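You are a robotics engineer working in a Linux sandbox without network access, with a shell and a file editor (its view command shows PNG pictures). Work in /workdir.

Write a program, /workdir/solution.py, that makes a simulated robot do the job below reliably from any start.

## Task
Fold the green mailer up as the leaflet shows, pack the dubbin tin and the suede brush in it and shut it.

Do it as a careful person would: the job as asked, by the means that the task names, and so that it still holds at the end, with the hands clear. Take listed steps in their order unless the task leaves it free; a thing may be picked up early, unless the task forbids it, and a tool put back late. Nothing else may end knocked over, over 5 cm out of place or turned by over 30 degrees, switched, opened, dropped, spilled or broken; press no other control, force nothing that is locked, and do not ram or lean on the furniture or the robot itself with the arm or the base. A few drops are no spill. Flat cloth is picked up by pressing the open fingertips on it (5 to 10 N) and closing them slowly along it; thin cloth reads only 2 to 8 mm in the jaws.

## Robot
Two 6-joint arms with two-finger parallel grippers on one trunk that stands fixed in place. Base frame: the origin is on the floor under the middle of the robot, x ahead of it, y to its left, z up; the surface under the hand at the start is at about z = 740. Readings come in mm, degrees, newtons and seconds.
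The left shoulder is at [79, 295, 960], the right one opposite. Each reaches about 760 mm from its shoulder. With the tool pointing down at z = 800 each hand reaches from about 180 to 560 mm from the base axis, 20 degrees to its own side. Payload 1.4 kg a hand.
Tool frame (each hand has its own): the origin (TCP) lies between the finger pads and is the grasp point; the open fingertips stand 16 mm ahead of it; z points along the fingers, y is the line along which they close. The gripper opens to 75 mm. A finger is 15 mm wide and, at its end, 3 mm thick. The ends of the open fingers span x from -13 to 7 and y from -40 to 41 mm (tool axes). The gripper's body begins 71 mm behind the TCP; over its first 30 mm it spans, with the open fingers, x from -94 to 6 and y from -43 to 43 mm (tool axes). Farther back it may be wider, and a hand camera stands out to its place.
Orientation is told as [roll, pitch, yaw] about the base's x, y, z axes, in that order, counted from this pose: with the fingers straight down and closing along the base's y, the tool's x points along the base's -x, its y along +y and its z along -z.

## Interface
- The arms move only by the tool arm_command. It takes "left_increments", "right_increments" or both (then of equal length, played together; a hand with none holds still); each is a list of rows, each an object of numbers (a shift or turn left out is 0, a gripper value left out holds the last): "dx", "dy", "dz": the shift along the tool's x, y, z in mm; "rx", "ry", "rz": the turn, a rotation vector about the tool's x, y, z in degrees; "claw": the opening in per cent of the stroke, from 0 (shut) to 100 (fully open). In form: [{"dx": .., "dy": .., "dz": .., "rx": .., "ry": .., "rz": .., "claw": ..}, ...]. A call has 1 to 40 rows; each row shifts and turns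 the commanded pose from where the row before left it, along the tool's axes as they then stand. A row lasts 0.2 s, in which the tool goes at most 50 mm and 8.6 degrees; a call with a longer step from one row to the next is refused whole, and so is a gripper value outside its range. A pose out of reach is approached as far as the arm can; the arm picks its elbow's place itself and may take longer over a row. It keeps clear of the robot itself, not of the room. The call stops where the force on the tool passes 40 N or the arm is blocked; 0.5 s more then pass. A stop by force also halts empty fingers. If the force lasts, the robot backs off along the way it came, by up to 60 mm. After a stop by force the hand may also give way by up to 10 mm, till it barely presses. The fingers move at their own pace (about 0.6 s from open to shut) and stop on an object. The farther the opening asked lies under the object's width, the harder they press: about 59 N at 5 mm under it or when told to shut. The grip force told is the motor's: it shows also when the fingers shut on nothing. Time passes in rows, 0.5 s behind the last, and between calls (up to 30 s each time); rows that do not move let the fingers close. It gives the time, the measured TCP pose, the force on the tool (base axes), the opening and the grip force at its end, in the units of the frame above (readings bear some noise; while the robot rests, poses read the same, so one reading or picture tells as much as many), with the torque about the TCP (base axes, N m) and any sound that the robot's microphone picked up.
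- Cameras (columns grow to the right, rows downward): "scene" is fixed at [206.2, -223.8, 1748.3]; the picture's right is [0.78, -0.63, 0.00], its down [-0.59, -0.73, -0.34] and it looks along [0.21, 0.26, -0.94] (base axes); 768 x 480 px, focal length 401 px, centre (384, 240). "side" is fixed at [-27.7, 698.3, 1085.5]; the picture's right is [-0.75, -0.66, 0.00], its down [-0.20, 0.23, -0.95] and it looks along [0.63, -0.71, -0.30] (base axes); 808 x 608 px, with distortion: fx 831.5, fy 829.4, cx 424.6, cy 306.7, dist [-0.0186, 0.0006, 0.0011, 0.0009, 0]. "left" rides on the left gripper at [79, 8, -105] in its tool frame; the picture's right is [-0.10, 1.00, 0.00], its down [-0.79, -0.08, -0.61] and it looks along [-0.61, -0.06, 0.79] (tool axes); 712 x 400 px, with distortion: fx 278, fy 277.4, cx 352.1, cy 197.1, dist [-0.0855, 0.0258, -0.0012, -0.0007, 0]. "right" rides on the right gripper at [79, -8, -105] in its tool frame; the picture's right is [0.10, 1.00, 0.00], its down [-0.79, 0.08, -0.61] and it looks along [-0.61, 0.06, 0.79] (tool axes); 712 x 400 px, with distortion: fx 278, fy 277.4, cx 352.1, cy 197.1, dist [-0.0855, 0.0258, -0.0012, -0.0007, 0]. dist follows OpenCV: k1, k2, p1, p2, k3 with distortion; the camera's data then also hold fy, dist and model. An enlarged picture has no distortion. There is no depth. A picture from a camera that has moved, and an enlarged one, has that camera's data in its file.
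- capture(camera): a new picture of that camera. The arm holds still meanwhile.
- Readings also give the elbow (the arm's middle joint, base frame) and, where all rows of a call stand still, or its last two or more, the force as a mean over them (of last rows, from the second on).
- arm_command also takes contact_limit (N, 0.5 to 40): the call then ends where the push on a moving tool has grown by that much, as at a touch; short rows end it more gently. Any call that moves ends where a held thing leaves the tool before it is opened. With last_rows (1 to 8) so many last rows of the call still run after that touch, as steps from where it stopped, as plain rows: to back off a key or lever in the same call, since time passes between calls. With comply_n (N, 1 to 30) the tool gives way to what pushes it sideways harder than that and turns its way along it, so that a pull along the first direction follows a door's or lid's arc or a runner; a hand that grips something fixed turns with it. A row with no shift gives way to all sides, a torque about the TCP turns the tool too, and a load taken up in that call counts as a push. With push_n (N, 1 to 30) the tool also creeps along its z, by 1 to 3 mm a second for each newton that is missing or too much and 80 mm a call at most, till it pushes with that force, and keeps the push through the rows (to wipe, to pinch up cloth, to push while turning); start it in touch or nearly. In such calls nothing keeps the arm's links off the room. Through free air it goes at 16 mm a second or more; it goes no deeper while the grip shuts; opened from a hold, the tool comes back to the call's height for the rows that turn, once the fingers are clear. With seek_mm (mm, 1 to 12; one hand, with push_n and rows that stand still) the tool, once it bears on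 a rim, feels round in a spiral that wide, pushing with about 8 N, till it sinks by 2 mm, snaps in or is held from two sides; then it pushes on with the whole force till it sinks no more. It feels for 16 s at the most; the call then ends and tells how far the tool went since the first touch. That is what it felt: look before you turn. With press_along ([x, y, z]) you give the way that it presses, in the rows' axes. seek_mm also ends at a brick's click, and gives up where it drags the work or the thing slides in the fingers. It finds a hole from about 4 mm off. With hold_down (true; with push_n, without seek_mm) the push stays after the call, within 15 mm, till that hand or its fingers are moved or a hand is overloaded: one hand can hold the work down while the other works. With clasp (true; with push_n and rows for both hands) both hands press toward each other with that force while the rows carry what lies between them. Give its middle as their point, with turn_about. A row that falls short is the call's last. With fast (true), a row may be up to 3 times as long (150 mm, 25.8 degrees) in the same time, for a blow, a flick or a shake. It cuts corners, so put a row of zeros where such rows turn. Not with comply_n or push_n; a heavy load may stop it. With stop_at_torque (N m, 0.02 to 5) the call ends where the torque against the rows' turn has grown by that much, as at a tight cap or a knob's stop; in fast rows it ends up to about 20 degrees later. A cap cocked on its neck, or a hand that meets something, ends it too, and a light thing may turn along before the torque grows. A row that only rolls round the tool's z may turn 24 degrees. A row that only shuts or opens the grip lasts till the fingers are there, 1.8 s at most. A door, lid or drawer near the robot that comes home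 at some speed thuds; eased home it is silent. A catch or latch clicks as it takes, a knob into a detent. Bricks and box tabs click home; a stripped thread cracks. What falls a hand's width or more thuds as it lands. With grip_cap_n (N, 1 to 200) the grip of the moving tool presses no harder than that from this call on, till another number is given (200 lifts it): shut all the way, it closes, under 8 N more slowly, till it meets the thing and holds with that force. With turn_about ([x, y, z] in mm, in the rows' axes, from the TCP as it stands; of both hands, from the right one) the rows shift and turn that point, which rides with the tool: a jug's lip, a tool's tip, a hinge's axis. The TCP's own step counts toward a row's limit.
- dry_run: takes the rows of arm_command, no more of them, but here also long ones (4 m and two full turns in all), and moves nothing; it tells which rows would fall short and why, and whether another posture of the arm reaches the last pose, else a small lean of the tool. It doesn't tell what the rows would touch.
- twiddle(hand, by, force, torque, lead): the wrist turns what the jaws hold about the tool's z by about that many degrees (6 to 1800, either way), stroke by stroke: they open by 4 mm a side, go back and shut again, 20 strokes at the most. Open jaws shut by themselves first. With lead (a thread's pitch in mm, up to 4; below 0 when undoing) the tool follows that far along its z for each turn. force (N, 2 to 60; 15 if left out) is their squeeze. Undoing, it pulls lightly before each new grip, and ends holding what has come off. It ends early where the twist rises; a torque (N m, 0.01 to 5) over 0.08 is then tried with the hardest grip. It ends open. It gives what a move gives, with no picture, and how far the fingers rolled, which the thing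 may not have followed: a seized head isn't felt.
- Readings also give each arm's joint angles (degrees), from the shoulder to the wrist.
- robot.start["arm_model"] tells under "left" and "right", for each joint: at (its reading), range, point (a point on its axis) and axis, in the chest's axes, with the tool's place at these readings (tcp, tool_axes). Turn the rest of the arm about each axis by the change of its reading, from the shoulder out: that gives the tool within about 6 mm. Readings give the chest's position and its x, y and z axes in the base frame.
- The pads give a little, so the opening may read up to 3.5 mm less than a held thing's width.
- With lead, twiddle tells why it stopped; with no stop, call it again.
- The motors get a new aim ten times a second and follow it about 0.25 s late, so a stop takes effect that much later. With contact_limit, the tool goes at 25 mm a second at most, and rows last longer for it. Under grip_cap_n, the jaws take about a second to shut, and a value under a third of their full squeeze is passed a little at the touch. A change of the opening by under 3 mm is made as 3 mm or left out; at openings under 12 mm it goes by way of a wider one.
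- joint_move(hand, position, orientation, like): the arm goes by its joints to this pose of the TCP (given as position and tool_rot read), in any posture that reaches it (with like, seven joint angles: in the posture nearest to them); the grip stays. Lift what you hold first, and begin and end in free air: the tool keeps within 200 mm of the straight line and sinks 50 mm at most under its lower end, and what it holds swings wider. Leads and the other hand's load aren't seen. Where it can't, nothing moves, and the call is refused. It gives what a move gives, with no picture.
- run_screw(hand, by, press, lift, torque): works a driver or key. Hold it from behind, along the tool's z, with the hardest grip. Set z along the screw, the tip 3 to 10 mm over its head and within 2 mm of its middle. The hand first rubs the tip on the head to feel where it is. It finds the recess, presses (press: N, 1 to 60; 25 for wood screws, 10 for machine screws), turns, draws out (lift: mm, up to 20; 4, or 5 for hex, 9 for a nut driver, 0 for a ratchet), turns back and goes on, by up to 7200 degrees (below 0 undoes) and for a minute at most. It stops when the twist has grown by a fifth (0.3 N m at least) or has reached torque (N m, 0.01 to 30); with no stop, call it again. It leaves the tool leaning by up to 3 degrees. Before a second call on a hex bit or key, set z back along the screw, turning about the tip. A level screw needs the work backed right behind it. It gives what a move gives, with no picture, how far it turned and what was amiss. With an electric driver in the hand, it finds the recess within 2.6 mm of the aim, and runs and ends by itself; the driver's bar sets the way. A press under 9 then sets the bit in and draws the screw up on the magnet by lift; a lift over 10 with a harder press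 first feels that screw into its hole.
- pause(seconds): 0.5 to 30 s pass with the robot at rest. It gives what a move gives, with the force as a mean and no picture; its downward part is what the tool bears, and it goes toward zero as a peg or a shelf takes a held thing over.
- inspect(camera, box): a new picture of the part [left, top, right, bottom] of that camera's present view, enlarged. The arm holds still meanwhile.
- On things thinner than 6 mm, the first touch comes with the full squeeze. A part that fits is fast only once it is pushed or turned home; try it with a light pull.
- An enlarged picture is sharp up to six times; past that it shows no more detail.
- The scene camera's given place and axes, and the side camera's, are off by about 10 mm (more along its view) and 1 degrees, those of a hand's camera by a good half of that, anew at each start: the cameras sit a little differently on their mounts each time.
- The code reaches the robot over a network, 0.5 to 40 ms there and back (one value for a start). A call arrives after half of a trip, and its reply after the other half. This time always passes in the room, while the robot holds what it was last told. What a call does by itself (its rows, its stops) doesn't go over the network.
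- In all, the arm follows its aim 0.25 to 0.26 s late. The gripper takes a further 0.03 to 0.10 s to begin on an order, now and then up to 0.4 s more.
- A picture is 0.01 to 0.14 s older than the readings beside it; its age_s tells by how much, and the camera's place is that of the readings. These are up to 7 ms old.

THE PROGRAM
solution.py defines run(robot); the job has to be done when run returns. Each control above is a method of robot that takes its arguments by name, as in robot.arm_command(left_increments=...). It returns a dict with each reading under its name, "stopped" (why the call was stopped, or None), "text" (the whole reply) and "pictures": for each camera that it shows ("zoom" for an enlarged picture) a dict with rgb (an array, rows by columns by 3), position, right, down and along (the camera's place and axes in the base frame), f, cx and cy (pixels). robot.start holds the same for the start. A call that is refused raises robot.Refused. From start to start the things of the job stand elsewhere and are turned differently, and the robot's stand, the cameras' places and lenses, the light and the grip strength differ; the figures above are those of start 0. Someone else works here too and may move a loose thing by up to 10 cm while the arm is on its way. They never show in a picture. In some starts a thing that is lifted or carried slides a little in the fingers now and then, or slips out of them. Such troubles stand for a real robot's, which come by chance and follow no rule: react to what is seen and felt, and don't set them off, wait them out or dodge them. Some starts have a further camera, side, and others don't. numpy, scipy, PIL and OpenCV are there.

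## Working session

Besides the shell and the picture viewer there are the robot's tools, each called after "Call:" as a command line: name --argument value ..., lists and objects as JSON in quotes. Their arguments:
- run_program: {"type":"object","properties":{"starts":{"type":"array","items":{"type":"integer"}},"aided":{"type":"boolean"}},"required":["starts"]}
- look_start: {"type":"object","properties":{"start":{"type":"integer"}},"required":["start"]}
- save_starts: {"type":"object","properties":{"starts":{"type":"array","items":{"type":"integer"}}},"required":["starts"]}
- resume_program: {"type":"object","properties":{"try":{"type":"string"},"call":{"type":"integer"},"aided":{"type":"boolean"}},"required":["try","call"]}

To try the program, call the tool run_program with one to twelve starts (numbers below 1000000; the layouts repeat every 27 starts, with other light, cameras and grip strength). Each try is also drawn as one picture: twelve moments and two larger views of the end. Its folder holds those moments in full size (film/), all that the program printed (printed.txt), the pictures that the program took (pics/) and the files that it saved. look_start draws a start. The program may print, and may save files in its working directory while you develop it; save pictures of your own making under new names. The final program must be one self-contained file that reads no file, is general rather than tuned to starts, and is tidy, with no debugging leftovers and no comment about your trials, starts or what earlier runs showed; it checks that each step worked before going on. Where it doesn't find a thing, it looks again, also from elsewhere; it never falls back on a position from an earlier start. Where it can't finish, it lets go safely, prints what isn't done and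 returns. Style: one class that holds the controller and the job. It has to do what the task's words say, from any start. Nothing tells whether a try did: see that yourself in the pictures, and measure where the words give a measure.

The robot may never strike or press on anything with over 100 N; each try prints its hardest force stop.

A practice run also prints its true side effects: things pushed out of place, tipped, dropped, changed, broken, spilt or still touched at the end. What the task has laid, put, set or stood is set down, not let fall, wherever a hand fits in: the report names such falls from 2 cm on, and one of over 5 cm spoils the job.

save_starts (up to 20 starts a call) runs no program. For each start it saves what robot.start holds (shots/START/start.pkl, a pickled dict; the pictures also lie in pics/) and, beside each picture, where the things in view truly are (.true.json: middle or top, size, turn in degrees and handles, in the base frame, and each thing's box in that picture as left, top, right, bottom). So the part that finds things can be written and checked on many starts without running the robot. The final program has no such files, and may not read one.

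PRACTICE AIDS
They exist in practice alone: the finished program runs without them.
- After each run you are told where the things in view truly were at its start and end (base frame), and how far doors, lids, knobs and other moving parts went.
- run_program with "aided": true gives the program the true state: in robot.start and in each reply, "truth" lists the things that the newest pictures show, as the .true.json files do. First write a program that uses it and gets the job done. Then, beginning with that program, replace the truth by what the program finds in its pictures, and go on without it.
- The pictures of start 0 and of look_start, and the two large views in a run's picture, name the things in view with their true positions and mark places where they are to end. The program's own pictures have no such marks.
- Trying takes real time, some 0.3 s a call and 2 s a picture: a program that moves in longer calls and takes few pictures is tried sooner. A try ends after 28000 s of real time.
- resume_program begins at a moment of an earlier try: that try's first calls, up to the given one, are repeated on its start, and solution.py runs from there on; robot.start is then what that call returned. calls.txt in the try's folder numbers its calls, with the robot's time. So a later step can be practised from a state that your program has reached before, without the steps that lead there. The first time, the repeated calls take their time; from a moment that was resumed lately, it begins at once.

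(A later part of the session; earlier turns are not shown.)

```bash
cd /workdir && cat src/g_fold.py src/h_job.py
```

```text
    # ------------------------------------------------------------ the front and back walls

    def lift_tuck(self, side):
        """Hold the front wall down and raise the tuck flap's edge by friction, till the lid's crease takes a set."""
        self.use_frame(self.state, side)
        self.fly(-side, [(0, -110, 160), (0, -72, 70)], lean(-90, 12, 0), 0)
        self.glance(-side)
        rotation = lean(90, 8, 0)
        self.use_finger(side, rotation, 75, (0, 1, 0))
        self.fly(side, [(0, 256, 160), (0, 256, 60)], rotation, 75)
        self.glance(side)
        z = self.touch(side, 0, 257)
        self.pin(-side, 0, -72, 24)
        self.disturb("lid", "tuck")
        self.move(side, [(0, 256, z - 1), (0, 218, z - 1.5)], [rotation, lean(90, 12, 0)], step=5)
        bends = ((4, 4, 1), (8, 9, 2), (12, 15, 4), (14, 21, 5), (14, 27, 5), (14, 32, 5))
        self.move(side, [tuck_edge(0, *bend) + (0, -30, z + 1.5) for bend in bends], step=14)
        self.wait(5)
        self.move(side, [tuck_edge(0, 8, 32, 3) + (0, -5, 0), tuck_edge(0, 3, 28, 2) + (0, 25, 0), (0, 300, 80)])
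        self.expect({"lid": 20})
        self.lift(-side, UP * 70)

    def break_creases(self, side):
        """Take the tuck flap and bend the blank at the front wall's crease, then at the back wall's."""
        def bend(front, back, lid, tuck):
            rotation = turn([front + back + lid + tuck - 90, 0, 0]) @ turn([0, 25, 0]) @ lean(0, 0, 0)
            return tuck_edge(front, back, lid, tuck, 24) + (20, 0, 0), rotation

        def follow(*bends):
            self.move(side, *zip(*(bend(*angles) for angles in bends)), step=15)
            self.check_grip(side, 1, 7)

        self.use_frame(self.state, side)
        self.fly(-side, [(0, -110, 160), (0, -72, 70)], lean(-90, 12, 0), 0)
        self.glance(-side)
        self.pin(-side, 0, -72, 24)
        back, lid = self.angle("back"), self.angle("lid")
        spot, rotation = bend(0, back, lid, 0)[0] + UP * 5, bend(0, back, lid, max(0, 30 - lid - back))[1]
        self.point[side] = -TIP
        self.fly(side, [spot + (0, 70, 130), spot - rotation[:, 2] * 70], rotation, 50)
        self.glance(side)
        self.disturb("front", "back", "lid", "tuck")
        self.move(side, spot, rotation, step=15)
        self.grip(side, 20, 1, 7)
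        follow(*((front, 5, 30, -0.3 * front) for front in (15, 30, 45, 55)))
        self.wait(3)
        follow((35, 0, 30, -7), (22, 0, 30, -4))
        self.lift(-side, (0, -15, 60))
        follow((10, 0, 30, -2), (-2, 0, 30, 0))
        self.fly(-side, (0, 5, 60), lean(-90, 25, 0))
        self.pin(-side, 0, 5, 22)
        follow(*((0, back, 32 - 0.05 * back, -0.3 * back) for back in (15, 30, 50, 70, 85, 95)))
        follow((0, 50, 20, 0))
        self.jaws(side, 50)
        self.shift(side, -60 * self.attitude(side)[:, 2])
        self.expect({"front": 20, "back": 42, "lid": 22, "tuck": 0})
        self.lift(-side, (0, -30, 80))

    def sweep_wall(self, side, out, x, start, floor, force):
        """Get under the front (out -1) or the back wall, roll it well past upright and hold it there."""
        arc = (*start, (50, 35, 48), (70, 36, 45), (90, 37, 42), (110, 38, 38), (130, 39, 33), (150, 40, 28),
               (165, 41, 28))
        hinge = np.array([x, 53.5 * out, floor + CARD / 2])
        self.move(side, [hinge + radius * upright(angle) * (1, out, 1) for angle, radius, _ in arc],
                  [lean(90 * out, tilt, 0) for *_, tilt in arc], step=10)
        self.shift(side, UP * 0, rest=7, push_n=force)
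        self.wait(8)
        self.move(side, self.aim(side) + np.array([(0, 20, 20), (0, 70, 28), (0, 110, 50)]) * (1, out, 1))
        self.command[side] = self.reading(side)

    def raise_front(self, side):
        """The hand on the lid's side holds the base while the other folds the front wall."""
        self.use_frame(self.state, side)
        self.fly(-side, [(25, -130, 160), (25, -120, 70)], lean(-90, 50, 0), 0)
        self.glance(-side)
        floor = self.touch(-side, 25, -117)
        self.fly(side, [(0, 90, 230), (0, 20, 120), (0, 20, 80)], lean(90, 25, 0), 0)
        self.glance(side)
        self.pin(side, 0, 20, 16)
        self.disturb("front", "front ear", side=1)
        self.disturb("back", "lid", "front ear", side=-1)
        self.sweep_wall(-side, -1, 25, ((0, 55, 50), (0, 42, 50), (15, 39, 50), (30, 36, 50)), floor,
                        7 + 5 * self.tries[self.goal])
        self.expect({"front": 85})
        self.lift(side, (0, 10, 120))

    def raise_back(self, side):
        """The hand on the front wall's side holds the base while the other gets under the lid and folds the back."""
        self.use_frame(self.state, side)
        self.fly(-side, [(0, -60, 170), (0, -18, 80)], lean(-90, 20, 0), 0)
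        self.glance(-side)
        self.pin(-side, 0, -18, 16)
        self.fly(side, [(0, 250, 190), (0, 230, 110), (0, 180, 45)], lean(90, 55, 0), 0)
        self.glance(side)
        self.disturb("front", "back", "lid", "tuck", "back ear", side=1)
        self.disturb("back ear", side=-1)
        self.sweep_wall(side, 1, 0, ((12, 70, 55), (22, 42, 55), (40, 36, 52)), 0, 12 + 4 * self.tries[self.goal])
        self.move(side, (0, 200, 70), lean(90, 45, 0))
        self.expect({"back": 82, "lid": 0})
        self.lift(-side, (0, -20, 100))

    # ------------------------------------------------------------ the ears and the side walls

    def hold_base(self, side):
        """With the other hand, hold the base down in the half that is away from this hand's work."""
        self.use_frame(self.state, -side)
        self.fly(-side, [(160, -40, 190), (60, -10, 110)], lean(-24, 30, 0), 0)
        self.glance(-side)
        self.move(-side, (42, -5, 60))
        self.pin(-side, 36, -4, 20)
        self.use_frame(self.state, side)

    def free_base(self, side):
        self.lift(-side, (-10, 0, 100))
        self.move(-side, (-190, -40, 160))

    def fold_ears(self, side):
        """Sweep those of this side's ears that stand out round into the box, past square."""
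        self.hold_base(side)
        self.disturb("front ear", "back ear", "front", "back", "lid", side=side)
        self.fly(side, [(190, -60, 170), (170, -50, 90)], lean(-15, 40, -105), 0)
        self.glance(side)
        if self.angle("front ear", side) < 78:
            self.fly(side, [(150, -92, 60), (118, -92, 17)], lean(-15, 58, -105))
            self.move(side, [(116, -48, 16), (104, -30, 17), (84, -27, 20), (54, -36, 21)], step=10)
            self.wait(6)
            self.move(side, [(90, -25, 19), (135, -15, 25)], step=20)
            self.expect({"front ear": 90}, side)
        if self.angle("back ear", side) < 78:
            self.fly(side, [(165, 0, 25), (170, 100, 20), (116, 96, 17)], lean(-32, 58, -122))
            self.move(side, [(114, 52, 16), (104, 32, 17), (84, 28, 20), (55, 35, 21)], step=10)
            self.wait(6)
            self.move(side, [(90, 25, 19), (135, 10, 30)], step=20)
            self.expect({"back ear": 90}, side)
        self.move(side, (180, 0, 70))
        self.free_base(side)

    def curl_flap(self, side):
        """Raise the side flap's edge by friction and roll it inward, so that the wall's top takes a set."""
        def path(*points):
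            return [(x, -14, floor + z) for x, z in points]

        self.hold_base(side)
        rotation = wall_hand(8)
        self.use_finger(side, rotation, 75, (1, 0, 0))
        self.fly(side, [(205, -14, 170), (205, -14, 50)], rotation, 75)
        self.glance(side)
        floor = self.touch(side, 199, -14)
        self.disturb("outer", "top", "inner", side=side)
        self.move(side, path((198, -1), (175, -1)), [rotation, wall_hand(12)], step=5)
        self.move(side, path((174, 12), (169, 25), (160, 36), (148, 42), (132, 42)), step=6)
        self.use_finger(side, rotation, 56, (1, 0, 0))
        self.move(side, path((130, 41), (122, 38), (108, 33)), opening=56, step=4)
        self.wait(4)
        self.move(side, path((180, 45), (205, 50), (215, 90)))
        self.expect({"outer": 1, "top": 60, "inner": 7}, side)
        self.free_base(side)

    def raise_side(self, side):
        """Take the inner wall, and by it bend the outer wall up."""
        def spot(outer, inner, along=20):
            return (88.2, -10, 2) + (49.1 * heading(outer) + along * heading(inner))[[0, 2, 1]]

        self.hold_base(side)
        outer = self.angle("outer", side)
        inner = outer + self.angle("top", side) + self.angle("inner", side)
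        self.fly(side, [(190, -20, 170), spot(outer, inner, 75)], wall_hand(90 - np.clip(inner, 50, 90)), 44)
        self.glance(side)
        self.disturb("outer", "top", "inner", side=side)
        self.move(side, spot(outer, inner), step=15)
        self.grip(side, 10, 1, 9)
        bends = ((15, 78), (30, 82), (45, 86), (60, 90), (76, 94))
        self.move(side, [spot(*bend) for bend in bends], [wall_hand(90 - bend[1]) for bend in bends], step=8)
        self.wait(5)
        self.jaws(side, 30)
        self.move(side, [spot(70, 94, 45), spot(60, 90, 70), (180, -10, 110)], wall_hand(0))
        self.expect({"outer": 40, "top": 50, "inner": 7}, side)
        self.free_base(side)

    def square_walls(self, side):
        """Push the front and back walls upright, so that their ears clear the side walls' tops."""
        self.hold_base(side)
        self.disturb("front", "back", "lid")
        self.fly(side, [(190, -60, 170), (170, -70, 110)], lean(-15, 40, -105), 0)
        self.glance(side)
        if self.angle("back") < 85:
            self.fly(side, [(200, 0, 110), (190, 95, 60), (130, 95, 30), (68, 85, 28)], lean(0, 58, -90))
            self.move(side, (68, 53, 28), step=6, rest=5)
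            self.move(side, (68, 76, 28), step=1)
            self.move(side, [(130, 95, 30), (190, 95, 60), (200, 0, 110), (150, -95, 90)], step=38)
        if self.angle("front") < 85:
            self.fly(side, [(80, -90, 50), (55, -85, 30)], lean(-60, 45, -120))
            self.move(side, (55, -52, 30), step=6, rest=5)
            self.move(side, (55, -76, 30), step=2)
            self.move(side, [(80, -90, 100), (180, -20, 130)])
        self.free_base(side)

    def roll_wall(self, side):
        """Stand the outer wall up and bring the inner one down in the open fingers, then seat its tabs."""
        def press(*poses):
            for x, z, outward, opening in poses:
                self.use_finger(side, wall_hand(outward), opening, (1, 0, 0))
                self.move(side, (x, -7, z), wall_hand(outward), opening, step=8)

        self.hold_base(side)
        self.clicks[side] = 0
        self.fly(side, [(190, -20, 170), (150, -15, 120)], wall_hand(10), 48)
        self.glance(side)
        self.disturb("outer", "top", "inner", "front", "back", "lid", side=side)
        if self.wall_down(side):
            self.fly(side, (85, -7, 85), wall_hand(0), 34)
        else:
            self.use_finger(side, wall_hand(38), 48, (1, 0, 0))
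            self.fly(side, [(195, -7, 90), (195, -7, 60), (185, -7, 38)], wall_hand(38))
            press((118, 38, 38, 48), (87, 38, 38, 48))
            if self.tries[self.goal] > 1:
                press((87, 44, 45, 22), (87, 38, 45, 22), (87, 32, 45, 22), (87, 28, 42, 22))
                self.wait(7)
                press((89, 36, 38, 44))
            press((94, 31, 22, 44), (96, 26, 9, 40), (96, 16, 2, 36))
        press((95, 9, 0, 34))
        self.point[side] = np.zeros(3)
        self.move(side, (85, -7, 12), opening=0, rest=6, grip_cap_n=45)
        self.holding[side] = 26
        self.move(side, (85, -7, 16), step=2)
        self.jaws(side, 16)
        self.move(side, (85, -7, 26), step=4)
        self.grip(side, 17 + 2 * self.tries[self.goal])
        for _ in range(7):
            if self.clicks[side] < 2:
                self.shift(side, -UP * 4)
        self.jaws(side, 26)
        self.move(side, [(85, -7, 90), (190, -20, 140)])
        self.expect({"outer": 90, "top": 80, "inner": 99} if self.clicks[side] else {"outer": 55, "inner": 65}, side)
        self.free_base(side)

    def wall_down(self, side):
        return self.angle("outer", side) > 78 and self.angle("top", side) + self.angle("inner", side) > 160

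    # ------------------------------------------------------------ the lid

    def fold_wing(self, side):
        """While the other hand holds the lid, sweep a wing round and pinch it flat onto the lid."""
        def beside_lid(x, y):
            return np.array([x, lid + y, 112])

        self.use_frame(self.state, side)
        self.fly(side, [(200, -40, 190), (190, -30, 130)], lean(-20, 30, -20), 44)
        self.glance(side)
        self.grip_lid(-side)
        self.bear_down(-side, 5)
        lid, rotation = 53.5 + 0.71 * (self.tip(-side)[1] - 53.5), lean(-5, 68, -5)
        self.disturb("wing", side=side)
        self.use_finger(side, rotation, 44, (0, 1, 0))
        self.fly(side, [beside_lid(190, 18) + UP * 18, beside_lid(140, 18)], rotation)
        self.steer(side, beside_lid(104, 16), tries=3)
        self.steer(side, [beside_lid(103, -10), beside_lid(94, -22), beside_lid(78, -27)], beside=-side)
        self.wait(2)
        self.move(side, beside_lid(125, -20))
        self.point[side] = np.zeros(3)
        self.move(side, beside_lid(125, 2))
        self.steer(side, [beside_lid(116, 2), beside_lid(66, 2)], beside=-side)
        self.shift(side, (-8, 0, 0), opening=26, step=3)
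        self.grip(side, 12)
        self.wait(6)
        self.jaws(side, 40)
        self.move(side, [beside_lid(130, 0), (200, 0, 130)], step=20)
        self.drop_lid(-side)
        self.expect({"wing": 100}, side)

    def back_box(self):
        """Set the left hand's fingertips behind the box, which would slide away from the right hand."""
        self.use_frame(self.state)
        self.fly(-1, [(-40, 190, 170), (-20, 150, 90)], lean(95, 45, 185), 0)
        self.glance(-1)
        self.fly(-1, [(0, 120, 55), (0, 85, 36)], lean(95, 60, 185))
        self.move(-1, (0, 56, 36), step=8)

    def bend_tuck(self):
        """Take the tuck flap and turn it forward about its crease."""
        self.back_box()
        ajar, tuck = self.ajar(), self.angle("tuck")
        tilt = max(10, 90 - ajar + tuck)
        self.fly(1, [(0, -140, 230), on_tuck(ajar, tuck, 62)], tuck_hand(tilt), 50)
        self.glance(1)
        self.disturb("lid", "tuck")
        self.move(1, on_tuck(ajar, tuck, 13), tuck_hand(tilt), step=10)
        self.steer(1, on_tuck(ajar, tuck, 13), tolerance=2, tries=3)
        self.grip(1, 40, 1.5, 8)
        for bend in (30, 55, 80, 94):
            if bend > tuck:
                lid = ajar + (92 - ajar) * bend / 94
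                self.move(1, on_tuck(lid, bend, 13), tuck_hand(90 - lid + bend), step=10)
        self.wait(6)
        self.move(1, on_tuck(88, 62, 13), tuck_hand(64))
        self.jaws(1, 30)
        self.shift(1, -55 * self.attitude(1)[:, 2])
        self.expect({"tuck": 54})
        self.shift(-1, (0, 100, 40))

    def close_lid(self):
        """Cradle the tuck flap in the open fingers, and lead it down inside the front wall."""
        def rotation(ajar, tuck):
            return tuck_hand(np.clip(tuck - ajar + 25, 14, 55))

        self.back_box()
        ajar, tuck = self.ajar(), self.angle("tuck")
        self.use_finger(1, tuck_hand(30), 30, (0, -1, 0))
        self.fly(1, [(0, -140, 230), on_tuck(ajar, tuck, 60, 40)], rotation(ajar, tuck), 30)
        self.glance(1)
        self.disturb("lid", "tuck", "left wing", "right wing")
        self.fly(1, on_tuck(ajar, tuck, 26, 25), rotation(ajar, tuck))
        self.steer(1, on_tuck(ajar, tuck, 26, 12), tolerance=2, tries=3)
        path = [(lid, max(bend, tuck + 3)) for lid, bend in (
            (82, tuck + 3), (70, tuck + 4), (57, tuck + 6), (50, 72), (45, 88), (41, 104), (36, 117), (28, 123),
            (20, 120), (15, 114)) if lid < ajar]
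        self.steer(1, [on_tuck(*bends, 28, 2) for bends in path], [rotation(*bends) for bends in path], beside=-1)
        self.move(1, self.aim(1) + np.array([(0, -14, 2), (0, -24, 70)]), opening=36, step=10)
        self.expect({"lid": 72, "tuck": 100, "left wing": 95, "right wing": 95})
        self.shift(-1, (0, 100, 40))

    def press_lid(self):
        """Press the lid home near its front edge."""
        self.use_frame(self.state)
        self.fly(1, [(0, -80, 170), (0, -36, 110)], tuck_hand(12), 0)
        self.disturb("lid")
        self.move(1, (0, -36, 42), step=5, contact_limit=12)
        self.shift(1, -UP * 4, step=2)
        self.wait(8)
        self.move(1, (0, -38, 130), step=10)
        self.expect({"lid": 180 - self.angle("back"), "tuck": 90})

    # ------------------------------------------------------------ the job

    def place_blank(self):
        """The next move that brings the flat blank to where its lid points at one hand, if any is needed."""
        angle = wrap(self.berth[2] - self.state[2])
        if abs(angle) > 14:
            astray = self.hub - self.in_room(BLANK_CENTRE)[:2]
            push = self.plan_push(angle)
            if push and np.linalg.norm(astray) < 110 or np.linalg.norm(astray) < 20:
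                if push is None:
                    raise LookupError("there is no room to turn the blank")
                return f"turn the blank by {abs(angle) // 30 * 30:.0f} degrees or more", self.turn_blank, *push
            return "slide the blank to where it can be turned", self.drag_blank, self.state[:2] + astray
        if not self.at(self.berth, 30, 14):
            return "slide the blank between the hands", self.drag_blank, self.berth
        return None

    def next_wall_step(self):
        """The next step toward standing front and back walls, if any is needed."""
        front, back, lid = map(self.angle, ("front", "back", "lid"))
        if front < 8 and back < 20 and lid < 10:
            return self.place_blank() or ("lift the tuck flap", self.lift_tuck, self.lead)
        if not self.at(self.berth, 70, 180):
            return "slide the blank back between the hands", self.drag_blank, self.berth
        if front < 7 or back < 20:
            return "break the walls' creases", self.break_creases, self.lead
        if back < 55 and front < (83 if self.tries["raise the front wall"] < 3 else 65):
            return "raise the front wall", self.raise_front, self.lead
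        if back < (80 if self.tries["raise the back wall"] < 2 else 65):
            return "raise the back wall", self.raise_back, self.lead
        return None

    def next_side_step(self):
        """The next step toward finished side walls, if any is needed."""
        for side, word in HANDS.items():
            if self.angle("outer", side) < 20 and min(self.angle(f"{end} ear", side) for end in ("front", "back")) < 70:
                return f"fold the {word} ears in", self.fold_ears, side
        for side, word in HANDS.items():
            if self.angle("outer", side) < 25:
                if self.angle("top", side) + self.angle("inner", side) < 45:
                    return f"curl the {word} flap", self.curl_flap, side
                return f"raise the {word} wall", self.raise_side, side
            if not self.wall_down(side) or self.clicks[side] < 2 and self.tries[f"roll the {word} wall in"] < 3:
                squarings = self.tries[f"square the walls for the {word} side"]
                if min(self.angle("front"), self.angle("back")) < 83 and squarings <= self.tries[
                        f"roll the {word} wall in"]:
                    return f"square the walls for the {word} side", self.square_walls, side
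                return f"roll the {word} wall in", self.roll_wall, side
        return None

    def next_lid_step(self):
        """The next step toward a shut lid, if any is needed."""
        if self.ajar() < 35:
            if self.ajar() > 3 or not self.tries["press the lid home"]:
                return "press the lid home", self.press_lid
            return None
        for side, word in HANDS.items():
            if self.angle("wing", side) < 88:
                if not self.at((*self.desk, -90), 32, 10):
                    return "turn the box to face the robot", self.swing_box, (*self.desk, -90)
                return f"fold the {word} wing", self.fold_wing, side
        if not self.at((self.desk[0] - 10, 0, 0), 40, 12):
            return "turn the box sideways", self.swing_box, (self.desk[0] - 10, 0, 0)
        if self.angle("tuck") < 42:
            return "bend the tuck flap", self.bend_tuck
        return "close the lid", self.close_lid

    def next_step(self):
        """What is to be done next: its description, its method and the method's arguments."""
        if not self.things:
            return self.next_lid_step()
        for name in self.things:
            if not self.wall_down(-1) and self.parking(name)[1] > 18 and self.tries[f"set the {name} aside"] < 3:
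                return f"set the {name} aside", self.park, name
        if not self.tries["turn the box to face the robot"] and (step := self.next_wall_step()):
            return step
        if not self.at((*self.desk, -90), 32, 10):
            return "turn the box to face the robot", self.swing_box, (*self.desk, -90)
        name = "brush" if "brush" in self.things else "tin"
        return self.next_side_step() or (f"pack the {name}", self.pack, name)

    def attempt(self, step, *arguments):
        """Run a step, and look at what came of it."""
        try:
            step(*arguments)
        except (RuntimeError, self.robot.Refused) as trouble:
            print(f"{self.goal}: {trouble}")
            self.command = {side: self.reading(side) for side in HANDS}
        self.survey()
        if step == self.pack:
            self.check_packed(*arguments)
        elif step == self.park:
            self.spot(*arguments)

    def run(self):
        self.goal = "find the mailer, the tin and the brush"
        try:
            self.get_bearings()
            while step := self.next_step():
                self.goal = step[0]
                self.tries[self.goal] += 1
                if self.tries[self.goal] > TRIES:
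                    raise LookupError(f"{TRIES} tries were not enough")
                self.attempt(*step[1:])
            print("The mailer is folded, packed and shut.")
        except (LookupError, RuntimeError, self.robot.Refused) as trouble:
            print(f"Not done: could not {self.goal} ({trouble}); the steps after that are left undone.")
            for side in list(self.busy):
                with suppress(RuntimeError, self.robot.Refused):
                    self.retire(side)


def run(robot):
    MailerPacker(robot).run()
```

```bash
cd /workdir && cat src/e_survey.py src/f_place.py
```

```text
    # ------------------------------------------------------------ keeping track

    def angle(self, name, side=None):
        return self.state[CREASES[f"{HANDS[side]} {name}" if side else name]]

    def ajar(self):
        """How far the lid stands open."""
        return 180 - self.angle("back") - self.angle("lid")

    def disturb(self, *names, side=None):
        """Note that these creases are about to be bent."""
        self.unsure |= {name if name in CREASES else f"{HANDS[side]} {name}" for name in names}

    def expect(self, angles, side=None):
        """Note where these creases should have come to rest, for the next survey to start from."""
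        for name, angle in angles.items():
            self.state[CREASES[name if name in CREASES else f"{HANDS[side]} {name}"]] = angle

    def in_room(self, points, pose=None):
        pose = self.state if pose is None else pose
        return np.asarray(points, float) @ spin(pose[2]).T + (*pose[:2], BENCH)

    def survey(self):
        """Find the mailer's place and folds in the scene camera."""
        for side in sorted(self.busy, key=lambda side: -self.reading(side)[0][2]):
            self.retire(side)
        self.doubt(POSE, (10, 10, 5))
        self.doubt(list(CREASES.values()), 2)
        for margin, search in ((60, (30, 20)), (130, (130, 60)), (300, (300, 180))):
            view = self.enlarge(self.in_room(self.place_samples(self.state)[0]), margin)
            for thorough in (False, True):
                self.doubt([CREASES[name] for name in self.unsure], 10)
                fit = self.fit_mailer(view, self.unsure, search, thorough) or 0
                self.unsure = self.misfits(view) if fit > GOOD_FIT else set(CREASES)
                if not self.unsure:
                    break
            if fit > GOOD_FIT:
                self.unsure = set()
                return
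            self.doubt(POSE, (margin, margin, 30))
        raise LookupError("the mailer cannot be made out")

    def glance(self, side):
        """Set this hand's errors against the mailer from where it now is."""
        self.doubt(POSE, (1.5, 1.5, 0.7))
        self.doubt(ERRORS[side], [0.7] * 3 + [2.5] * 3)
        fit = self.fit_mailer(self.capture(side))
        if fit is not None and fit <= GOOD_FIT and self.tries[self.goal] < 3:
            raise RuntimeError("the mailer is not where it was")
        self.use_frame(self.state, self.mirror)

    def spot(self, name):
        """Find the tin or the brush: where it last was, else anywhere, else from other places of the arms."""
        if name in self.things:
            last = self.things[name]
            view = self.enlarge(np.array([(*last[:2], BENCH)]), 150)
            contrast, pose = self.find_thing(view, name, last, 90)
            if contrast > 1:
                self.things[name] = pose
                return
        for place in (None, (240, 480), (420, 170), (430, 430)):
            views = [self.scene] if place is None and name not in self.things else []
            if place:
                for side in HANDS:
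                    self.place_arm(side, np.array([place[0], -side * place[1], 215.0]))
                    self.busy.add(side)
                    views.append(self.capture(side))
            contrast, pose = max((self.find_thing(view, name, (500, 0), 400) for view in (*views, self.capture())),
                                 key=lambda match: match[0])
            if contrast > 1:
                self.things[name] = pose
                return
        raise LookupError(f"the {name} cannot be found")

    def check_packed(self, name):
        """Look where a thing has come to lie, and note its place if that is in the box."""
        self.spot(name)
        place = spin(-self.state[2]) @ (self.things[name] - self.state[POSE])
        if (abs(place[:2]) < (82, 52)).all():
            self.contents[name] = place
            del self.things[name]

    def get_bearings(self):
        """Find the blank, tie all three cameras to it, and map the bench."""
        self.scene = self.prepare(self.robot.start["pictures"]["scene"])
        views = [self.scene]
        for side in HANDS:
            self.jaws(side, 75)
            self.place_arm(side, np.array([310.0, -400.0 * side, 215.0]))
        views.append(self.capture())
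        if not any((self.fit_mailer(view, search=(300, 180)) or 0) > GOOD_FIT for view in views[::-1]):
            raise LookupError("the mailer cannot be found")
        self.survey()
        for side in HANDS:
            for back in (50, 110, 0):
                centre = self.in_room(BLANK_CENTRE)
                place = (np.clip(centre[0] - back, 290, 430), -side * np.clip(70 - side * centre[1], 10, 250), 150)
                self.use_frame((0, 0, 0))
                self.fly(side, place, lean(0, 0, 180))
                view = self.capture(side)
                if self.calibrate_mount(side, view) and (self.fit_mailer(view) or 0) > GOOD_FIT:
                    break
                self.survey()
            self.retire(side)
            views += [view, self.capture(side)]
        self.survey()
        for name in THINGS:
            self.spot(name)
        self.map_bench(views)

    def map_bench(self, views):
        """The bench's edges, the room on it, and the places where the mailer is worked on."""
        for view in views:
            self.note_bench(view)
        bare = cv2.morphologyEx(self.bare.astype(np.uint8), cv2.MORPH_OPEN, np.ones((5, 5), np.uint8))
        xs, ys = self.cells[..., 0], self.cells[..., 1]
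        self.edge, self.end = xs[bare.sum(1) > 30].min(), ys[:, bare.sum(0) > 25].max()
        movable = np.zeros_like(bare)
        solids = [self.in_room(np.c_[outline, outline[:, 0] * 0]) for *_, outline in PANELS.values()]
        solids += [self.in_room(np.c_[THINGS[name][0], THINGS[name][0][:, 0] * 0], pose)
                   for name, pose in self.things.items()]
        for solid in solids:
            cv2.fillConvexPoly(movable, np.round((solid[:, :2] - ROOM[0]) / CELL).astype(np.int32)[:, ::-1], 1)
        free = bare | cv2.dilate(movable, np.ones((11, 11), np.uint8)) | (xs < self.edge + 16) | (ys > self.end - 16)
        free = cv2.morphologyEx(free, cv2.MORPH_CLOSE, np.ones((9, 9), np.uint8))
        self.room = cv2.distanceTransform(free, cv2.DIST_L2, 5) * CELL
        blocked = free == 0
        back = xs[blocked & (abs(ys) < 150)].min(initial=900)
        x = min(max(420, self.edge + 100), max(back - BLANK_RADIUS - 20, self.edge + 100))
        right = ys[blocked & (abs(xs - x) < 110) & (ys < -100)].max(initial=-600)
        self.hub = np.array([x, np.clip((self.end + right) / 2, -50, 50)])
        self.desk = np.array([445.0, self.hub[1]])
        places = {1: (x, max(0, right + 405), 180), -1: (x, min(0, self.end - 280), 0)}
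        self.lead = min(HANDS, key=lambda side: abs(wrap(places[side][2] - self.state[2]))
                        + 20 * side + 999 * (abs(places[side][1]) > 115))
        self.berth = np.array(places[self.lead])

    def clearance(self, points):
        """How far these points lie from what must stay where it is."""
        return self.pick(self.room, ((points[..., :2] - ROOM[0]) / CELL)[..., ::-1].reshape(-1, 1, 2)).reshape(
            points.shape[:-1])

    def from_brink(self, points):
        return np.minimum(points[..., 0] - self.edge, self.end - points[..., 1])

    def can_work(self, side, points, rotations, stretch=0):
        """Whether the hand can be at these points of the bench without its camera meeting the trunk."""
        tips = np.concatenate([points[..., :2], points[..., :1] * 0 + BENCH + 10], -1)
        camera = tips + rotations @ (100, 0, -150)
        return (self.overreach(side, tips, rotations) < stretch) & (camera[..., 0] > self.chest[0] + 165)

    # ------------------------------------------------------------ the tin and the brush

    def out_of_the_way(self, points):
        """How far these points lie outside the area that the mailer and the hands at work sweep."""
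        def beside(start, end, radius):
            along = np.subtract(end, start)
            share = np.clip((points - start) @ along / (along @ along + 1), 0, 1)
            return np.linalg.norm(points - start - share[..., None] * along, axis=-1) - radius

        gaps = [beside(self.desk + (0, 120), self.desk - (0, 120), 125), beside(self.desk, self.desk, 200)]
        if self.angle("back") < 55:
            gaps.append(beside(self.berth[:2], self.berth[:2] - (0, 170 * self.lead), 125))
            gaps.append(beside(self.berth[:2], self.desk, 200))
        if self.angle("lid") < 4 > self.angle("back") and not self.at(self.berth, 30, 14):
            gaps.append(beside(self.in_room(BLANK_CENTRE)[:2], self.hub, BLANK_RADIUS))
        return np.min(gaps, 0)

    def grip_ways(self, side, name, points, yaw, tilt):
        """Headings in which the hand might lean to take a thing at these points, and how awkward each is."""
        ways = np.arange(0, 360, 15) if name == "tin" or yaw is None else yaw + np.array([0, 180])
        rotations, points = np.array([lean(way, tilt, way) for way in ways]), points[..., None, :]
        home = self.shoulder(side)[:2] - points
        twist = abs(wrap(ways - np.degrees(np.arctan2(home[..., 1], home[..., 0]))))
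        box = self.state[:2] if self.angle("back") > 20 else self.desk
        fit = np.linalg.norm(points + (rotations @ (80, 0, -120))[:, :2] - box, axis=-1) > 160
        fit &= (twist < 95) & self.can_work(side, points, rotations, 0 if yaw is None else 40)
        return ways, np.where(fit, twist + 45 * ~self.can_work(side, points, rotations), np.inf)

    def parking(self, name):
        """The best pose in which to leave a thing, and by how much that beats where it is."""
        pose, size = self.things[name], THINGS[name][0][:, 0].max()
        side = 1 if pose[1] < self.hub[1] else -1
        points = np.vstack([self.cells[::2, ::2].reshape(-1, 2), pose[:2]])
        ways, strain = self.grip_ways(side, name, points, None, GRIP_TILT)
        seen = self.project(self.scene, *self.camera(self.scene, self.state), np.c_[points, points[:, 0] * 0 + BENCH])
        seen = self.pick(np.ones_like(self.scene["green"]), seen[:, None] + [(-35, -35), (35, 35)]).min(1)
        worth = np.minimum(self.out_of_the_way(points) - size, 25) + 15 * seen
        here = worth[-1] - 40 * np.isinf(self.grip_ways(side, name, pose[:2], pose[2], GRIP_TILT)[1].min())
        fit = (self.clearance(points) > size + 22) & (self.from_brink(points) > size + 18) & (strain.min(1) < 70)
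        fit &= -side * (points[:, 1] - self.hub[1]) > 100
        for other in self.things.values():
            fit &= (other is pose) | (np.linalg.norm(points - other[:2], axis=1) > 130)
        worth = np.where(fit, worth - np.linalg.norm(points - pose[:2], axis=1) / 50, -np.inf)
        best = worth.argmax()
        return np.r_[points[best], ways[strain[best].argmin()]], worth[best] - here

    def take(self, side, name, tilts):
        """Pick a thing up; the frame is then the thing's, with the hand leaning toward its -y."""
        pose = self.things[name]
        for tilt in tilts:
            ways, strain = self.grip_ways(side, name, pose[:2], pose[2], tilt)
            if np.isfinite(strain.min()):
                break
        else:
            return False
        way, rotation = ways[strain.argmin()], wall_hand(0, tilt)
        self.use_frame((*pose[:2], way + 90))
        self.fly(side, [(0, -25, 170), (0, -25, 75)], rotation, 75)
        contrast, seen = self.find_thing(self.capture(side), name, pose, 60)
        across, along, _ = self.basis.T @ (seen - pose)
        if contrast > 0.9 and abs(across) < 20 and abs(along) < 25:
            self.use_frame((*(pose + self.basis @ (across, along / 3, 0))[:2], way + 90))
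        elif self.tries[self.goal] < 3:
            raise RuntimeError(f"the {name} is not where it was")
        self.fly(side, (0, 4, 42), rotation)
        self.move(side, (0, 4, 10), step=8, rest=2)
        width = 2 * THINGS[name][0][:, 1].max()
        self.grip(side, 25, width - 5, width + 3)
        self.shift(side, UP * 32, step=12)
        return True

    def set_down(self, side, name, floor):
        """Lower what the hand holds until it stands."""
        width = 2 * THINGS[name][0][:, 1].max()
        self.check_grip(side, width - 5, width + 3)
        for limit in (4, 7):
            self.move(side, (*self.aim(side)[:2], floor - 4), step=3, contact_limit=limit)
            if self.tip(side)[2] < floor + 17:
                break

    def park(self, name):
        """Set a thing down where it is out of the way and easy to take again."""
        pose = self.parking(name)[0]
        side = 1 if self.things[name][1] < self.hub[1] else -1
        if not self.take(side, name, (GRIP_TILT, 20, 40, 5)):
            self.draw_near(side, name)
            return
        rotation, height = self.attitude(side), self.aim(side)[2]
        self.use_frame((*pose[:2], pose[2] + 90))
        self.move(side, (0, 4, height), rotation, step=22, rest=2)
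        self.things[name] = pose
        self.move(side, (0, 4, 24), step=8)
        self.set_down(side, name, 0)
        self.jaws(side, 75)
        self.shift(side, (0, -15, 70))

    def draw_near(self, side, name):
        """Hook the shut fingers behind a thing that is too far to grip, and pull it toward the shoulder."""
        pose = self.things[name]
        home = self.shoulder(side)[:2] - pose[:2]
        way = np.degrees(np.arctan2(home[1], home[0]))
        self.use_frame((*pose[:2], way))
        skew, depth = (wrap(pose[2] + 90 - way, 180), 17) if name == "brush" else (0, 27)
        if abs(skew) > 62:
            skew, depth = wrap(skew + 90, 180), 47
        hook = UP * 9 - heading(skew) * depth - (26, 0, 0)
        rotation = self.within_reach(side, hook, lean(0, 25, 90 * side))
        self.fly(side, [hook + (120, 0, 140), hook + UP * 45], rotation, 0)
        pull = 130 * heading(skew * 0.6)
        self.move(side, [hook, hook + pull], rotation, step=7, rest=2)
        self.shift(side, UP * 70)
        self.things[name] = pose + self.basis @ pull * 0.8

    def pack(self, name):
        """Lay the brush across the box against its back wall, or the tin in the other half."""
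        side = 1 if self.things[name][1] < self.state[1] else -1
        if not self.take(side, name, (GRIP_TILT,)):
            self.park(name)
            return
        self.use_frame(self.state, side)
        half = -np.sign(self.contents["brush"][0] * side) if name == "tin" else 1
        straight = wall_hand(0, GRIP_TILT)
        entry, rotation = ((20, -3), spin(52) @ straight) if name == "brush" else ((half * 30, 2), straight)
        entry = np.array([*entry, 0]) + rotation @ straight.T @ (0, 4, 0)
        start = self.aim(side)
        self.move(side, (max(start[0], 200), *start[1:]), step=22)
        self.move(side, [(200, -30, start[2]), (165, -30, 80)], straight, step=22, rest=2)
        self.glance(side)
        self.fly(side, [(entry[0] + 30, -20, 80), entry + UP * 76], rotation)
        self.things[name] = self.in_room(entry * (side, 1, 1)) * (1, 1, 0)
        if self.move(side, entry + UP * 24, step=5, contact_limit=7) and self.tip(side)[2] > 34:
            self.move(side, entry + UP * 24, step=5, contact_limit=10)
        if name == "brush":
            self.move(side, [(24, 4, 21), (33, 4, 19), (33, 14, 19)], straight, step=5, rest=2)
        self.set_down(side, name, CARD)
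        self.jaws(side, 2 * THINGS[name][0][:, 1].max() + 11)
        self.move(side, [self.aim(side) + (0, -10, 40), (entry[0], -35, 110), (190, -40, 150)])

    # ------------------------------------------------------------ placing the mailer

    def at(self, pose, distance, angle):
        return np.linalg.norm(self.state[:2] - pose[:2]) < distance and abs(wrap(self.state[2] - pose[2])) < angle

    @staticmethod
    def bench_tilt(points):
        """How far a hand leans toward the robot to work at these points of the bench."""
        return np.clip((points[..., 0] - 300) / 6.5, 0, 36)

    def plan_push(self, angle):
        """The hand, the fingertip's path and the blank's new pose for the longest free turn toward this angle."""
        outline = np.vstack([np.c_[outline, outline[:, 0] * 0] for *_, outline in PANELS.values()])
        best = (0, None)
        for (spot, way), half, side in product(PUSHES, HANDS, HANDS):
            spot, way = np.multiply(spot, (half, 1, 1)), np.multiply(way, (half, 1, 1))
            arm = np.cross(spot - BLANK_CENTRE, way)[2]
            if arm * angle < 0:
                continue
            pivot = BLANK_CENTRE + np.cross(UP, way) * BLANK_GYRATION ** 2 / arm
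            path = [self.in_room(spot - way * 20)]
            for swing in np.sign(angle) * np.arange(0, min(abs(angle), 50) + 1, 2):
                pose = np.r_[self.in_room(pivot - spin(swing) @ pivot)[:2], self.state[2] + swing]
                path.append(self.in_room(spot + way * 2, pose))
                tips, centre, card = np.array(path), self.in_room(BLANK_CENTRE, pose), self.in_room(outline, pose)
                gap = min(np.linalg.norm(np.vstack([card, tips])[:, :2] - thing[:2], axis=1).min() - 55
                          for thing in self.things.values())
                if not (all(self.can_work(side, tip, lean(180, self.bench_tilt(tip), 180), 20) for tip in tips[[0, -1]])
                        and self.from_brink(tips).min() > 18 and self.from_brink(centre) > 60
                        and self.clearance(tips).min() > 50 and self.clearance(card).min() > 12 and gap > -10):
                    break
                worth = abs(swing) - np.linalg.norm(centre[:2] - self.hub) / 15 - abs(tips[0, 1] + 200 * side) / 100
                if abs(swing) >= min(abs(angle) - 2, 16) and (best[1] is None or worth > best[0]):
                    best = worth, (side, tips - UP * BENCH, pose)
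        return best[1]

    def turn_blank(self, side, path, pose):
        """Turn the flat blank by pushing its edge with a fingertip that slides on the bench."""
        self.use_frame((0, 0, 0))
        rotations = [lean(180, tilt, 180) for tilt in self.bench_tilt(path)]
        self.fly(side, [path[0] + UP * 170, path[0] + UP * 70], rotations[0], 0)
        self.glance(side)
        self.use_frame((0, 0, 0))
        path = path + UP * self.touch(side, *path[0, :2])
        self.move(side, path[1:], rotations[1:], step=12, rest=2, push_n=3, press_along=self.downward(side))
        self.state[POSE] = pose
        self.doubt(POSE, (20, 20, 10))
        self.lift(side, UP * 70)

    def drag_blank(self, goal):
        """Slide the mailer to this place, with a fingertip pressed on its base."""
        start = self.in_room((0, 20, -BENCH))
        way = np.r_[goal[:2] - self.state[:2], 0]
        side = 1 if start[1] + way[1] / 2 < 0 else -1
        rotation = lean(180, max(12, self.bench_tilt(np.maximum(start, start + way))), 180)
        self.use_frame((0, 0, 0))
        self.fly(side, [start + UP * 200, start + UP * 70], rotation, 0)
        self.glance(side)
        self.use_frame((0, 0, 0))
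        end = start + UP * self.touch(side, *start[:2], CARD) + way + unit(way) * 18
        self.shift(side, UP * 0, rest=3, push_n=8, press_along=self.downward(side))
        self.move(side, end, step=8, rest=2, push_n=8, press_along=self.downward(side))
        self.state[:2] = goal[:2]
        self.doubt(POSE, (20, 20, 5))
        self.lift(side, UP * 70)

    def grip_lid(self, side):
        """Take the tuck flap and the top of the lid together, and hold the lid leaning a little forward."""
        def spot(along):
            turned, shift = self.panel_frames(self.state)["lid"]
            return turned @ (10, 206.1 + along, CARD / 2) + shift

        mirror = self.mirror
        self.use_frame(self.state, side)
        rotation = tuck_hand(np.clip(99 - self.ajar(), -15, 40), 0, 25)
        self.fly(side, [spot(66) + (60, -6, 15), spot(66) + (30, -6, 0)], rotation, 60)
        self.glance(side)
        self.disturb("lid", "tuck", "back")
        self.move(side, [spot(58) + (25, -4, 0), spot(10) + (4, -3, 0), spot(-16)], rotation, step=10)
        self.steer(side, on_tuck(82, 0, -16) + (10, 0, 0), tuck_hand(9, 0, 25), tries=3)
        self.grip(side, 50, 1.5, 7)
        self.use_frame(self.state, mirror)

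    def drop_lid(self, side):
        self.jaws(side, 44)
        self.shift(side, (32 * side * self.mirror, -10, 72))

    def swing_box(self, goal):
        """Slide the standing box to this pose, holding it by its lid."""
        angle = wrap(goal[2] - self.state[2])
        middle = wrap(self.state[2] + angle / 2 + 90)
        side = -np.sign(middle).astype(int) if abs(middle) > 12 else 1 if self.state[1] + goal[1] < 0 else -1
        self.use_frame(self.state)
        self.grip_lid(side)
        way, spot, rotation = self.basis.T @ ((*goal[:2], BENCH) - self.origin), self.tip(side), self.attitude(side)
        shares = np.linspace(0, 1, int(abs(angle) / 6 + np.linalg.norm(way) / 15) + 3)[1:]
        self.move(side, [way * share + spin(angle * share) @ spot + UP for share in shares],
                  [spin(angle * share) @ rotation for share in shares], rest=2)
        self.state[POSE] = *goal[:2], self.state[2] + angle
        self.use_frame(self.state)
        self.drop_lid(side)
```

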